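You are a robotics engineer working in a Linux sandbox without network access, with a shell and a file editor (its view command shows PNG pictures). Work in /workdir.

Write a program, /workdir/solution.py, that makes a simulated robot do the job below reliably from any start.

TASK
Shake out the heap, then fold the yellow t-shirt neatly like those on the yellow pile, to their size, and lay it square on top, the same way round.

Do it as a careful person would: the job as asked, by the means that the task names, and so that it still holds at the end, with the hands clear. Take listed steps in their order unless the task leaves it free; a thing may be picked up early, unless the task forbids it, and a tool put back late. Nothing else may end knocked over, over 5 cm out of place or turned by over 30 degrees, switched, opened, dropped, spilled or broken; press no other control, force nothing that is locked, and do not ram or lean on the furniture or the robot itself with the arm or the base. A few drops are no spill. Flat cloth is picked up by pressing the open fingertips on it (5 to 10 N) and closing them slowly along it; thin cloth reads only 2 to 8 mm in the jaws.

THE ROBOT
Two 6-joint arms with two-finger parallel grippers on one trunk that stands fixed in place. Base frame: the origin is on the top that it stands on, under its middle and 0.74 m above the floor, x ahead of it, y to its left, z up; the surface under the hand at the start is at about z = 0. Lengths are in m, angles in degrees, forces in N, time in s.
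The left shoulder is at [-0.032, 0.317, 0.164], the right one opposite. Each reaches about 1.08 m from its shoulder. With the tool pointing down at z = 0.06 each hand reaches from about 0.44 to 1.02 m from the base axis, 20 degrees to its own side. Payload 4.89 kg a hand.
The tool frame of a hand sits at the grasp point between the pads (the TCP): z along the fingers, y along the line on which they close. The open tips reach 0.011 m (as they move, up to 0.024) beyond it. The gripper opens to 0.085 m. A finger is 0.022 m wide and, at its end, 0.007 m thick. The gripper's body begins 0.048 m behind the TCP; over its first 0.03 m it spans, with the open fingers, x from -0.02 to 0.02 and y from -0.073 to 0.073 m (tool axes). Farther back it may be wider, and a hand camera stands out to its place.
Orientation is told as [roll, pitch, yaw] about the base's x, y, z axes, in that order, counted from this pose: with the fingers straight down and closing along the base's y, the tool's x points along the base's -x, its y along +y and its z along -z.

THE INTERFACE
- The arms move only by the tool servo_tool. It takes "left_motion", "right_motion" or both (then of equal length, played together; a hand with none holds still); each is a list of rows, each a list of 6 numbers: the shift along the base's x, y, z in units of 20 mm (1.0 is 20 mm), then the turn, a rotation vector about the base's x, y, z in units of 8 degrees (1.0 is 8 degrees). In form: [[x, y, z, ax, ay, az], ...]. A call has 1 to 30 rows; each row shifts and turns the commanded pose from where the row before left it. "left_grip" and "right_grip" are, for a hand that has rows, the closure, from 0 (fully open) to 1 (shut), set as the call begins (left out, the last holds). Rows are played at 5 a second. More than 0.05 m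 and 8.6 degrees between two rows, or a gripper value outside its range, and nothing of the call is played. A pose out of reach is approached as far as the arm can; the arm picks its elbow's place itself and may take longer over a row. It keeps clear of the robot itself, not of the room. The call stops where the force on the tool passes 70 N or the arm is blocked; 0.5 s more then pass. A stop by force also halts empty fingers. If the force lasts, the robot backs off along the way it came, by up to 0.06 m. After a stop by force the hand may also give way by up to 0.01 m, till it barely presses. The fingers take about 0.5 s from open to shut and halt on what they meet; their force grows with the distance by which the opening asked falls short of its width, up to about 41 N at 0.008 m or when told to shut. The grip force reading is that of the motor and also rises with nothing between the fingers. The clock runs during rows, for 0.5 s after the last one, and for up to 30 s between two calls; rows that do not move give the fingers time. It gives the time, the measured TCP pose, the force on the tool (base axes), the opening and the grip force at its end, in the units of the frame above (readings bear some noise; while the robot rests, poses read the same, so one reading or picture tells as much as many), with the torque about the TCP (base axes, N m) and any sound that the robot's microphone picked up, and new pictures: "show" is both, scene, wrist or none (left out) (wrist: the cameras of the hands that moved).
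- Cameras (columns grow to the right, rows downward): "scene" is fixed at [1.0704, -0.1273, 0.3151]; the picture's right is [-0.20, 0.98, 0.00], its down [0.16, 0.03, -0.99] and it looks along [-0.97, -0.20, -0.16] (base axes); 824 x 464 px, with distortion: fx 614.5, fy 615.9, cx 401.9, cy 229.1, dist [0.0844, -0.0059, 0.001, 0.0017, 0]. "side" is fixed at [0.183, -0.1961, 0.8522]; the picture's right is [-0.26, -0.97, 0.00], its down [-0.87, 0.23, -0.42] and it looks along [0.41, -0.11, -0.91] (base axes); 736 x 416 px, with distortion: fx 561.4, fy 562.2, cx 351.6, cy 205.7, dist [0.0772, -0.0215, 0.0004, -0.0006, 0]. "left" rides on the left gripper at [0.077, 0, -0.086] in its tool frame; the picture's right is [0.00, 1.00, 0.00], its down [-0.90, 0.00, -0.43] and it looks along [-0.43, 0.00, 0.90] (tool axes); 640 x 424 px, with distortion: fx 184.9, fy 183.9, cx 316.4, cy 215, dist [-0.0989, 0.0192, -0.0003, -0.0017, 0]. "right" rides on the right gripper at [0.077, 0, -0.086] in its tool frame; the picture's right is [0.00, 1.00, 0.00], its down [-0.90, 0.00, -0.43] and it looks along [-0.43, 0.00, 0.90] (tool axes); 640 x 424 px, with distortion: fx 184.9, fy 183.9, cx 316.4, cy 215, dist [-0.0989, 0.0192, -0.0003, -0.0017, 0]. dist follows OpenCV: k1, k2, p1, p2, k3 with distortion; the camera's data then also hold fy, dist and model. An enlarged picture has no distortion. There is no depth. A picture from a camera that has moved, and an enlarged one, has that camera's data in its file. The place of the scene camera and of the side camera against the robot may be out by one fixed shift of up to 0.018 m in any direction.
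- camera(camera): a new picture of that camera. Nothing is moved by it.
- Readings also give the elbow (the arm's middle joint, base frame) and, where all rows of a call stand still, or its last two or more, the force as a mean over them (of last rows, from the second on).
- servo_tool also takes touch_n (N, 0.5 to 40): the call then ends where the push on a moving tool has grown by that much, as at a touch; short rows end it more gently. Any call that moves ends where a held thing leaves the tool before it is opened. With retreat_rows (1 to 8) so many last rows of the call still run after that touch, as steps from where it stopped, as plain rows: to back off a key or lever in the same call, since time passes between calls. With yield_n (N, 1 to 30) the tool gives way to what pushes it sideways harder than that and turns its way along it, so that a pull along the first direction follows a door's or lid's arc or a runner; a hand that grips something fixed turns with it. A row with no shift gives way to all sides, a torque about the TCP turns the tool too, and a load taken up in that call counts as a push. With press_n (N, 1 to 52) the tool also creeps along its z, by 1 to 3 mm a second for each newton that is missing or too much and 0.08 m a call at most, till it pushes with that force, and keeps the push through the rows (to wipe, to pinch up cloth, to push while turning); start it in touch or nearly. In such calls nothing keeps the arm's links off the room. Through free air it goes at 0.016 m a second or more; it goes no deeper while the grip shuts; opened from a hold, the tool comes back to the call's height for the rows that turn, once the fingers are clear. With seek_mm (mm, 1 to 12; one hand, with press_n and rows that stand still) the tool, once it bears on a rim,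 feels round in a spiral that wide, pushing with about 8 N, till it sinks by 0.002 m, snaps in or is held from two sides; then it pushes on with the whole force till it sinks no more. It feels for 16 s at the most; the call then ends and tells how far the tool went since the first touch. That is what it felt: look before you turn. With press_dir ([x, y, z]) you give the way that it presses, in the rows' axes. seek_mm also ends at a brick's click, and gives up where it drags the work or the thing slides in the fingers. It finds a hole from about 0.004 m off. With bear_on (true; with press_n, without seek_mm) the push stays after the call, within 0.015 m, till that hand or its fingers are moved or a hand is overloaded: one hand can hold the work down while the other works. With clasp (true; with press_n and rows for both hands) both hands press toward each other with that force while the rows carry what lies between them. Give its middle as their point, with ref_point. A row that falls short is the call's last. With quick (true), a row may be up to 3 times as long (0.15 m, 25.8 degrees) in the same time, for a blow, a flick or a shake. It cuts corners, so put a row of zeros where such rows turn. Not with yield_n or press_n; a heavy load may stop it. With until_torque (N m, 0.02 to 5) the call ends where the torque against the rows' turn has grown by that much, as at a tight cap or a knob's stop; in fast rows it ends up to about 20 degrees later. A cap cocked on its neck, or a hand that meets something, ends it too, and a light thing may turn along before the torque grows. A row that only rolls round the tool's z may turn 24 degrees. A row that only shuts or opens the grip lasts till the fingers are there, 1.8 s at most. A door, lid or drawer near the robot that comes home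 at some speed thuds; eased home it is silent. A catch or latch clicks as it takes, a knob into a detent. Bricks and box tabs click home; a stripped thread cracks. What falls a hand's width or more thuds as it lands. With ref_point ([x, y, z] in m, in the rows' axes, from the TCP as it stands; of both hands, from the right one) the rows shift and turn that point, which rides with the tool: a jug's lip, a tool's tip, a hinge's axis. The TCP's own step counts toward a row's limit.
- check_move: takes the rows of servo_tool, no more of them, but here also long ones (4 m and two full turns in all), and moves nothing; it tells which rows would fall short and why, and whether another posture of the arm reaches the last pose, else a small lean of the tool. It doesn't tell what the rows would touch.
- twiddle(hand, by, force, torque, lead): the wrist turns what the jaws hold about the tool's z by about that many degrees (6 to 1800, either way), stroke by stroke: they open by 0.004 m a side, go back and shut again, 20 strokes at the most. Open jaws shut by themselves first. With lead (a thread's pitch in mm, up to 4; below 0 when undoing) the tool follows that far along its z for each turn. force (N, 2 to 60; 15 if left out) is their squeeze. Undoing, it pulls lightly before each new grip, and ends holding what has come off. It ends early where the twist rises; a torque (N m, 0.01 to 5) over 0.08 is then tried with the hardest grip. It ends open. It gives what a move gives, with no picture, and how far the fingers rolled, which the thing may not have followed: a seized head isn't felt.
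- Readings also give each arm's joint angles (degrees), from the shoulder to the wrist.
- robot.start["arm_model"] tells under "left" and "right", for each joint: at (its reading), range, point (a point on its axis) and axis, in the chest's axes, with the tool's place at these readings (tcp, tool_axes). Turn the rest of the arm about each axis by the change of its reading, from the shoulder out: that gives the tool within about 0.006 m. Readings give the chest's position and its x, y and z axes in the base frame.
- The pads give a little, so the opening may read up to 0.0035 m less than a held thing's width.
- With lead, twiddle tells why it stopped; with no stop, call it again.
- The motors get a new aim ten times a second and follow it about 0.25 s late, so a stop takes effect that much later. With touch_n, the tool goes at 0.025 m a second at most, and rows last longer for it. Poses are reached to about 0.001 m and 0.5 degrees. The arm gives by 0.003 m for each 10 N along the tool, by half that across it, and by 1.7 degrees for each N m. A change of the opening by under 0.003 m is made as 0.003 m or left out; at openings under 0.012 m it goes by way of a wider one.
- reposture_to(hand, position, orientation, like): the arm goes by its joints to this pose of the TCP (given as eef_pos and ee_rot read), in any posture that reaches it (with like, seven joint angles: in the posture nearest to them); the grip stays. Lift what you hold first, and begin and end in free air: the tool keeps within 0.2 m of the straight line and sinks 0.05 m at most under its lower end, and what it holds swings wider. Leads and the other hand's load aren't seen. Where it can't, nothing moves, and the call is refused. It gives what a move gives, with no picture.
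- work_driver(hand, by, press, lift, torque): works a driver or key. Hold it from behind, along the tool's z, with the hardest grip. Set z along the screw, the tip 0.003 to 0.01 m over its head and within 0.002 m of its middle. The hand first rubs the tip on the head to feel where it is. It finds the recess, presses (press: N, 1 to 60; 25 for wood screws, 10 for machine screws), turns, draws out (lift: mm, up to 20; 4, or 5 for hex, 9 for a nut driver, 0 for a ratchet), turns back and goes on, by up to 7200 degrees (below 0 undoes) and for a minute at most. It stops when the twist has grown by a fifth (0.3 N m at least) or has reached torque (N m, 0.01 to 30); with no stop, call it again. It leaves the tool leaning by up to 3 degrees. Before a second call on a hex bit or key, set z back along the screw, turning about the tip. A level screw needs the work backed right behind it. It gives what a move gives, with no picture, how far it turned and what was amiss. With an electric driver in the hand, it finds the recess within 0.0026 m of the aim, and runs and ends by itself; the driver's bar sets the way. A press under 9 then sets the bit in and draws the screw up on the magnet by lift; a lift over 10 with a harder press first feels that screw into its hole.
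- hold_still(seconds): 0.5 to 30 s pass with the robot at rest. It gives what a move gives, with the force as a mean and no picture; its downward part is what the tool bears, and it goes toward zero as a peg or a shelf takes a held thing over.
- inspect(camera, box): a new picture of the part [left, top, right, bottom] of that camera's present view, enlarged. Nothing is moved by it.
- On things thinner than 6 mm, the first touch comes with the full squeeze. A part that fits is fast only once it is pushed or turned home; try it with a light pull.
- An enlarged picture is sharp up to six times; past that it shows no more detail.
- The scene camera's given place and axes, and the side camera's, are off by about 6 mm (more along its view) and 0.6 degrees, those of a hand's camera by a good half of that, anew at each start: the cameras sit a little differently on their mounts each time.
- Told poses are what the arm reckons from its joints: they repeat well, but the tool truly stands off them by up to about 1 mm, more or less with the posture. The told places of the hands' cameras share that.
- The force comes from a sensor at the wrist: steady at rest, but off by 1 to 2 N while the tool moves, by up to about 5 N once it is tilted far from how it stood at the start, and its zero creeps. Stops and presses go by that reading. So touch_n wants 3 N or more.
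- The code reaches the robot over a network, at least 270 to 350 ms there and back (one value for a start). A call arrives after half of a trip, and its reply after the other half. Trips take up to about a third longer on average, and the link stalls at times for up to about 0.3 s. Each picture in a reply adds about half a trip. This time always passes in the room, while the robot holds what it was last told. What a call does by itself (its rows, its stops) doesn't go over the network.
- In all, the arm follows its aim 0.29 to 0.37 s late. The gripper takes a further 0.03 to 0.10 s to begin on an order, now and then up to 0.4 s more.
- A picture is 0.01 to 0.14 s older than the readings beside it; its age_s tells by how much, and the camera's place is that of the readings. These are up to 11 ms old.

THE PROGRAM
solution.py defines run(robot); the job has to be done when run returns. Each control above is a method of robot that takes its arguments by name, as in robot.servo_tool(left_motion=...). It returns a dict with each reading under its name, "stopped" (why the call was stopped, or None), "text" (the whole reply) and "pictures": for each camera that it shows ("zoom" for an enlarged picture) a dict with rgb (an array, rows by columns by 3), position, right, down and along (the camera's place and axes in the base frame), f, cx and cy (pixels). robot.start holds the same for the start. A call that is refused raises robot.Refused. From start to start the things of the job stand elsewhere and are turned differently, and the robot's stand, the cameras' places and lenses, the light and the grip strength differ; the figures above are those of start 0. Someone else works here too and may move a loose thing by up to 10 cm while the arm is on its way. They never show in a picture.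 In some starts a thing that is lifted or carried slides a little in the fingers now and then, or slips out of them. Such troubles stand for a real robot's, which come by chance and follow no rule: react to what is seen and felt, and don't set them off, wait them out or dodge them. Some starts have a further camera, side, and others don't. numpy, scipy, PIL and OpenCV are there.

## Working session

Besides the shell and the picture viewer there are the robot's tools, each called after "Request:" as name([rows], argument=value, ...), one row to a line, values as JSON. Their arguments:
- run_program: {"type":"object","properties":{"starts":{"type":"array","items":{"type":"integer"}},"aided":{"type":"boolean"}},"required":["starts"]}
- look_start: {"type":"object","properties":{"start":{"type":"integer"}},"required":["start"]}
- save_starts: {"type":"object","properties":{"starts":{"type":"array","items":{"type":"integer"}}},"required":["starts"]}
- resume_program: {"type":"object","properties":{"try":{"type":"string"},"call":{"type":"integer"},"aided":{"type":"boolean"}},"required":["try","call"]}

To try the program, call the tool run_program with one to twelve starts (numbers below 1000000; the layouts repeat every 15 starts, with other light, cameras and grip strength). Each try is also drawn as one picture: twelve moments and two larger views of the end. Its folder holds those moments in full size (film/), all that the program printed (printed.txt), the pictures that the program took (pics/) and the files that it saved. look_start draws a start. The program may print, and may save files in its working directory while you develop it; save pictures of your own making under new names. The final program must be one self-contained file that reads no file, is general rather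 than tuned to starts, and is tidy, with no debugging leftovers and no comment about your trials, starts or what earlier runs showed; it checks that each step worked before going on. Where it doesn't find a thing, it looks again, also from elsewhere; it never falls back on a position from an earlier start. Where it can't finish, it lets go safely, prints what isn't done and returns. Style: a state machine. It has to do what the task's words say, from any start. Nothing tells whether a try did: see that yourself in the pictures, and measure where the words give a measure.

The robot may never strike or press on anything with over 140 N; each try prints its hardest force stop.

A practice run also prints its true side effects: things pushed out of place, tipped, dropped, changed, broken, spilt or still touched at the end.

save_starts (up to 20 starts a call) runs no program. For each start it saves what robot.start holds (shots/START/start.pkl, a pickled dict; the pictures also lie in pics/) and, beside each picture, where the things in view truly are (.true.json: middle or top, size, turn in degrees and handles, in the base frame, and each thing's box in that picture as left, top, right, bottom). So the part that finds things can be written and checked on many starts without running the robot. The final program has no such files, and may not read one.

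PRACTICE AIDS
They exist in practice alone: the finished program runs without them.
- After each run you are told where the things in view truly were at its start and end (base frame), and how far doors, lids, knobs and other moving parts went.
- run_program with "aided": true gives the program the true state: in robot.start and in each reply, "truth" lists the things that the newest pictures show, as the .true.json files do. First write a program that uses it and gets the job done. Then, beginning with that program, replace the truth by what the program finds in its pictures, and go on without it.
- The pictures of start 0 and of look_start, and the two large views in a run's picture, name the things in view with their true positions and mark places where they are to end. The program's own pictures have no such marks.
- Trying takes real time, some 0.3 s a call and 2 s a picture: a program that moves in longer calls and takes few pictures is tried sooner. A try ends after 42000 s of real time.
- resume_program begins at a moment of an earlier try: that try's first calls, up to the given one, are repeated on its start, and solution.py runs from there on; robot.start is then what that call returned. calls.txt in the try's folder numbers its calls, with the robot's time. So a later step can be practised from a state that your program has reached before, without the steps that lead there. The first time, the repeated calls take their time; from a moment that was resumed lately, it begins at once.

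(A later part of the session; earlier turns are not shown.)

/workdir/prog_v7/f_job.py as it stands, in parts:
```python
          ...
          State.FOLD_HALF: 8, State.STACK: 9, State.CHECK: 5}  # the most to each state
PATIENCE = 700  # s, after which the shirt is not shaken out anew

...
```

Request:
run_program(starts=[334,335,336,337,338,339,340,341,342,343,344,345])

```text
start 334: the program ran to its end; ended at 255 s after 94 calls; force stops 0; side effects: none; picture: runs/030_start334/film.png
truly, at the start (base frame, m): yellow t-shirt middle [0.269, 0.397, 0.032], its own corners (two of the hem, then the upper outer ends) [[0.261, 0.318, 0.001], [0.265, 0.39, 0.001], [0.375, 0.429, 0.001], [0.184, 0.355, 0.001]], the middle of its top edge [0.305, 0.476, 0.005], 21% lying open; light switch rocker middle [0.735, 0.7, 0.453], turned to 7.0 degrees (shut -7.0, open 7.0); folded yellow t-shirt middle [0.158, -0.193, 0.031], turned -91.0 degrees
truly, at the end (base frame, m): yellow t-shirt middle [0.145, -0.196, 0.055], its own corners (two of the hem, then the upper outer ends) [[0.23, -0.154, 0.053], [0.218, -0.247, 0.055], [0.165, -0.178, 0.053], [0.187, -0.21, 0.056]], the middle of its top edge [0.252, -0.188, 0.043], 29% lying open; folded yellow t-shirt middle [0.158, -0.193, 0.031], turned -91.0 degrees; folded yellow t-shirt middle [0.168, -0.191, 0.01], turned -94.0 degrees
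truly, parts that move: light switch rocker turns from -7 (shut) to 7 (open) degrees: 7 at the start, 7 to 7 on the way, 7 at the end
The shirt is folded and lies on the pile.

start 335: the program ran to its end; ended at 849 s after 299 calls; force stops 0; side effects: none; picture: runs/030_start335/film.png
truly, at the start (base frame, m): yellow t-shirt middle [0.409, 0.423, 0.032], its own corners (two of the hem, then the upper outer ends) [[0.413, 0.344, 0.001], [0.405, 0.416, 0.001], [0.507, 0.473, 0.001], [0.332, 0.368, 0.001]], the middle of its top edge [0.431, 0.507, 0.005], 21% lying open; light switch rocker middle [0.736, 0.7, 0.453], turned to 7.0 degrees (shut -7.0, open 7.0)
truly, at the end (base frame, m): yellow t-shirt middle [0.097, -0.195, 0.055], its own corners (two of the hem, then the upper outer ends) [[0.18, -0.148, 0.052], [0.174, -0.22, 0.054], [0.113, -0.239, 0.051], [0.13, -0.136, 0.063]], the middle of its top edge [0.206, -0.212, 0.043], 28% lying open; folded yellow t-shirt middle [0.122, -0.191, 0.031], turned -97.0 degrees; folded yellow t-shirt middle [0.131, -0.195, 0.01], turned -100.0 degrees
truly, parts that move: light switch rocker turns from -7 (shut) to 7 (open) degrees: 7 at the start, 7 to 7 on the way, 7 at the end
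FLATTEN: the left arm fell short
The shirt is folded and lies on the pile.

start 336: the program ran to its end; ended at 256 s after 92 calls; force stops 0; side effects: none; picture: runs/030_start336/film.png
truly, at the start (base frame, m): yellow t-shirt middle [0.268, 0.384, 0.032], its own corners (two of the hem, then the upper outer ends) [[0.246, 0.308, 0.001], [0.263, 0.379, 0.001], [0.378, 0.398, 0.001], [0.177, 0.357, 0.001]], the middle of its top edge [0.318, 0.456, 0.005], 20% lying open
truly, at the end (base frame, m): yellow t-shirt middle [0.129, -0.194, 0.055], its own corners (two of the hem, then the upper outer ends) [[0.198, -0.119, 0.05], [0.223, -0.21, 0.052], [0.137, -0.15, 0.061], [0.171, -0.224, 0.051]], the middle of its top edge [0.237, -0.18, 0.047], 28% lying open; folded yellow t-shirt middle [0.145, -0.188, 0.031], turned -76.0 degrees; folded yellow t-shirt middle [0.155, -0.176, 0.01], turned -79.0 degrees
The shirt is folded and lies on the pile.

start 337: the program ran to its end; ended at 261 s after 83 calls; force stops 0; side effects: none; picture: runs/030_start337/film.png
truly, at the start (base frame, m): yellow t-shirt middle [0.292, 0.421, 0.032], its own corners (two of the hem, then the upper outer ends) [[0.296, 0.342, 0.001], [0.288, 0.414, 0.001], [0.39, 0.471, 0.001], [0.215, 0.366, 0.001]], the middle of its top edge [0.314, 0.505, 0.005], 21% lying open; light switch rocker middle [0.636, 0.7, 0.453], turned to 7.0 degrees (shut -7.0, open 7.0)
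truly, at the end (base frame, m): yellow t-shirt middle [0.019, -0.181, 0.055], its own corners (two of the hem, then the upper outer ends) [[0.106, -0.16, 0.049], [0.098, -0.231, 0.05], [0.04, -0.186, 0.049], [0.034, -0.146, 0.051]], the middle of its top edge [0.118, -0.203, 0.044], 27% lying open; folded yellow t-shirt middle [0.024, -0.176, 0.031], turned -103.0 degrees; folded yellow t-shirt middle [0.034, -0.177, 0.01], turned -105.0 degrees
truly, parts that move: light switch rocker turns from -7 (shut) to 7 (open) degrees: 7 at the start, 7 to 7 on the way, 7 at the end
The shirt is folded and lies on the pile.

start 338: the program ran to its end; ended at 237 s after 84 calls; force stops 0; side effects: none; picture: runs/030_start338/film.png
truly, at the start (base frame, m): yellow t-shirt middle [0.275, 0.373, 0.032], its own corners (two of the hem, then the upper outer ends) [[0.29, 0.295, 0.001], [0.273, 0.366, 0.001], [0.367, 0.435, 0.001], [0.206, 0.308, 0.001]], the middle of its top edge [0.287, 0.459, 0.005], 21% lying open; folded yellow t-shirt middle [0.138, -0.187, 0.031], turned -87.0 degrees
truly, at the end (base frame, m): yellow t-shirt middle [0.113, -0.186, 0.055], its own corners (two of the hem, then the upper outer ends) [[0.202, -0.158, 0.053], [0.213, -0.231, 0.052], [0.127, -0.235, 0.052], [0.135, -0.135, 0.055]], the middle of its top edge [0.224, -0.182, 0.043], 27% lying open; folded yellow t-shirt middle [0.138, -0.187, 0.031], turned -87.0 degrees; folded yellow t-shirt middle [0.149, -0.182, 0.01], turned -90.0 degrees
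The shirt is folded and lies on the pile.

start 339: the program ran to its end; ended at 235 s after 84 calls; force stops 0; side effects: none; picture: runs/030_start339/film.png
truly, at the start (base frame, m): yellow t-shirt middle [0.374, 0.414, 0.032], its own corners (two of the hem, then the upper outer ends) [[0.399, 0.339, 0.001], [0.373, 0.407, 0.001], [0.457, 0.488, 0.001], [0.314, 0.341, 0.001]], the middle of its top edge [0.374, 0.502, 0.005], 21% lying open; light switch rocker middle [0.736, 0.7, 0.453], turned to 7.0 degrees (shut -7.0, open 7.0)
truly, at the end (base frame, m): yellow t-shirt middle [0.118, -0.191, 0.055], its own corners (two of the hem, then the upper outer ends) [[0.214, -0.166, 0.051], [0.212, -0.246, 0.053], [0.129, -0.168, 0.058], [0.16, -0.133, 0.055]], the middle of its top edge [0.224, -0.196, 0.047], 26% lying open; folded yellow t-shirt middle [0.131, -0.193, 0.031], turned -93.0 degrees; folded yellow t-shirt middle [0.141, -0.193, 0.01], turned -96.0 degrees
truly, parts that move: light switch rocker turns from -7 (shut) to 7 (open) degrees: 7 at the start, 7 to 7 on the way, 7 at the end
The shirt is folded and lies on the pile.

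start 340: the program ran to its end; ended at 225 s after 84 calls; force stops 0; side effects: none; picture: runs/030_start340/film.png
truly, at the start (base frame, m): yellow t-shirt middle [0.375, 0.391, 0.032], its own corners (two of the hem, then the upper outer ends) [[0.36, 0.313, 0.001], [0.37, 0.385, 0.001], [0.483, 0.415, 0.001], [0.287, 0.357, 0.001]], the middle of its top edge [0.418, 0.467, 0.005], 21% lying open
truly, at the end (base frame, m): yellow t-shirt middle [0.138, -0.179, 0.057], its own corners (two of the hem, then the upper outer ends) [[0.23, -0.171, 0.055], [0.224, -0.214, 0.051], [0.126, -0.217, 0.06], [0.144, -0.142, 0.064]], the middle of its top edge [0.242, -0.183, 0.047], 26% lying open; folded yellow t-shirt middle [0.152, -0.183, 0.031], turned -97.0 degrees; folded yellow t-shirt middle [0.162, -0.187, 0.01], turned -100.0 degrees
The shirt is folded and lies on the pile.

start 341: the program ran to its end; ended at 275 s after 93 calls; force stops 0; side effects: none; picture: runs/030_start341/film.png
truly, at the start (base frame, m): yellow t-shirt middle [0.379, 0.36, 0.032], its own corners (two of the hem, then the upper outer ends) [[0.352, 0.286, 0.001], [0.373, 0.356, 0.001], [0.489, 0.367, 0.001], [0.286, 0.34, 0.001]], the middle of its top edge [0.433, 0.429, 0.005], 21% lying open; light switch rocker middle [0.736, 0.7, 0.453], turned to 7.0 degrees (shut -7.0, open 7.0)
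truly, at the end (base frame, m): yellow t-shirt middle [0.131, -0.185, 0.054], its own corners (two of the hem, then the upper outer ends) [[0.208, -0.144, 0.049], [0.218, -0.223, 0.051], [0.138, -0.162, 0.06], [0.162, -0.206, 0.046]], the middle of its top edge [0.241, -0.181, 0.043], 29% lying open; folded yellow t-shirt middle [0.143, -0.185, 0.031], turned -84.0 degrees; folded yellow t-shirt middle [0.155, -0.176, 0.01], turned -86.0 degrees
truly, parts that move: light switch rocker turns from -7 (shut) to 7 (open) degrees: 7 at the start, 7 to 7 on the way, 7 at the end
The shirt is folded and lies on the pile.

start 342: the program ran to its end; ended at 221 s after 83 calls; force stops 0; side effects: none; picture: runs/030_start342/film.png
truly, at the start (base frame, m): yellow t-shirt middle [0.386, 0.359, 0.032], its own corners (two of the hem, then the upper outer ends) [[0.389, 0.28, 0.001], [0.382, 0.352, 0.001], [0.485, 0.407, 0.001], [0.308, 0.306, 0.001]], the middle of its top edge [0.41, 0.443, 0.005], 21% lying open; folded yellow t-shirt middle [0.125, -0.189, 0.031], turned -92.0 degrees
truly, at the end (base frame, m): yellow t-shirt middle [0.114, -0.187, 0.056], its own corners (two of the hem, then the upper outer ends) [[0.203, -0.149, 0.052], [0.19, -0.228, 0.046], [0.139, -0.23, 0.051], [0.117, -0.129, 0.059]], the middle of its top edge [0.223, -0.192, 0.043], 26% lying open; folded yellow t-shirt middle [0.125, -0.189, 0.031], turned -92.0 degrees; folded yellow t-shirt middle [0.135, -0.189, 0.01], turned -95.0 degrees
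The shirt is folded and lies on the pile.

start 343: the program ran to its end; ended at 222 s after 83 calls; force stops 0; side effects: none; picture: runs/030_start343/film.png
truly, at the start (base frame, m): yellow t-shirt middle [0.39, 0.416, 0.032], its own corners (two of the hem, then the upper outer ends) [[0.405, 0.338, 0.001], [0.388, 0.409, 0.001], [0.482, 0.477, 0.001], [0.321, 0.351, 0.001]], the middle of its top edge [0.402, 0.502, 0.005], 20% lying open
truly, at the end (base frame, m): yellow t-shirt middle [0.134, -0.184, 0.055], its own corners (two of the hem, then the upper outer ends) [[0.225, -0.176, 0.052], [0.19, -0.244, 0.05], [0.163, -0.164, 0.067], [0.166, -0.148, 0.052]], the middle of its top edge [0.239, -0.193, 0.043], 28% lying open; folded yellow t-shirt middle [0.146, -0.188, 0.031], turned -106.0 degrees; folded yellow t-shirt middle [0.155, -0.188, 0.01], turned -108.0 degrees
The shirt is folded and lies on the pile.

start 344: the program ran to its end; ended at 255 s after 92 calls; force stops 0; side effects: none; picture: runs/030_start344/film.png
truly, at the start (base frame, m): yellow t-shirt middle [0.323, 0.371, 0.032], its own corners (two of the hem, then the upper outer ends) [[0.317, 0.292, 0.001], [0.319, 0.365, 0.001], [0.428, 0.407, 0.001], [0.239, 0.327, 0.001]], the middle of its top edge [0.357, 0.451, 0.005], 21% lying open
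truly, at the end (base frame, m): yellow t-shirt middle [0.12, -0.177, 0.056], its own corners (two of the hem, then the upper outer ends) [[0.201, -0.146, 0.049], [0.207, -0.206, 0.049], [0.127, -0.205, 0.049], [0.136, -0.14, 0.053]], the middle of its top edge [0.229, -0.178, 0.043], 27% lying open; folded yellow t-shirt middle [0.137, -0.176, 0.031], turned -91.0 degrees; folded yellow t-shirt middle [0.147, -0.173, 0.01], turned -93.0 degrees
The shirt is folded and lies on the pile.

start 345: the program ran to its end; ended at 444 s after 134 calls; force stops 0; side effects: none; picture: runs/030_start345/film.png
truly, at the start (base frame, m): yellow t-shirt middle [0.493, -0.418, 0.032], its own corners (two of the hem, then the upper outer ends) [[0.456, -0.348, 0.002], [0.493, -0.41, 0.001], [0.424, -0.504, 0.001], [0.54, -0.336, 0.001]], the middle of its top edge [0.507, -0.504, 0.005], 21% lying open; light switch rocker middle [0.399, -0.944, 0.453], turned to 7.0 degrees (shut -7.0, open 7.0); folded yellow t-shirt middle [0.188, 0.1, 0.031], turned 132.0 degrees; folded yellow t-shirt middle [0.181, 0.093, 0.01], turned 129.0 degrees
truly, at the end (base frame, m): yellow t-shirt middle [0.211, 0.124, 0.057], its own corners (two of the hem, then the upper outer ends) [[0.244, 0.044, 0.046], [0.103, 0.116, 0.044], [0.195, 0.14, 0.062], [0.223, 0.087, 0.051]], the middle of its top edge [0.11, 0.051, 0.043], 30% lying open; folded yellow t-shirt middle [0.188, 0.1, 0.031], turned 132.0 degrees; folded yellow t-shirt middle [0.181, 0.093, 0.01], turned 129.0 degrees
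truly, parts that move: light switch rocker turns from -7 (shut) to 7 (open) degrees: 7 at the start, 7 to 7 on the way, 7 at the end
The shirt is folded and lies on the pile.
```

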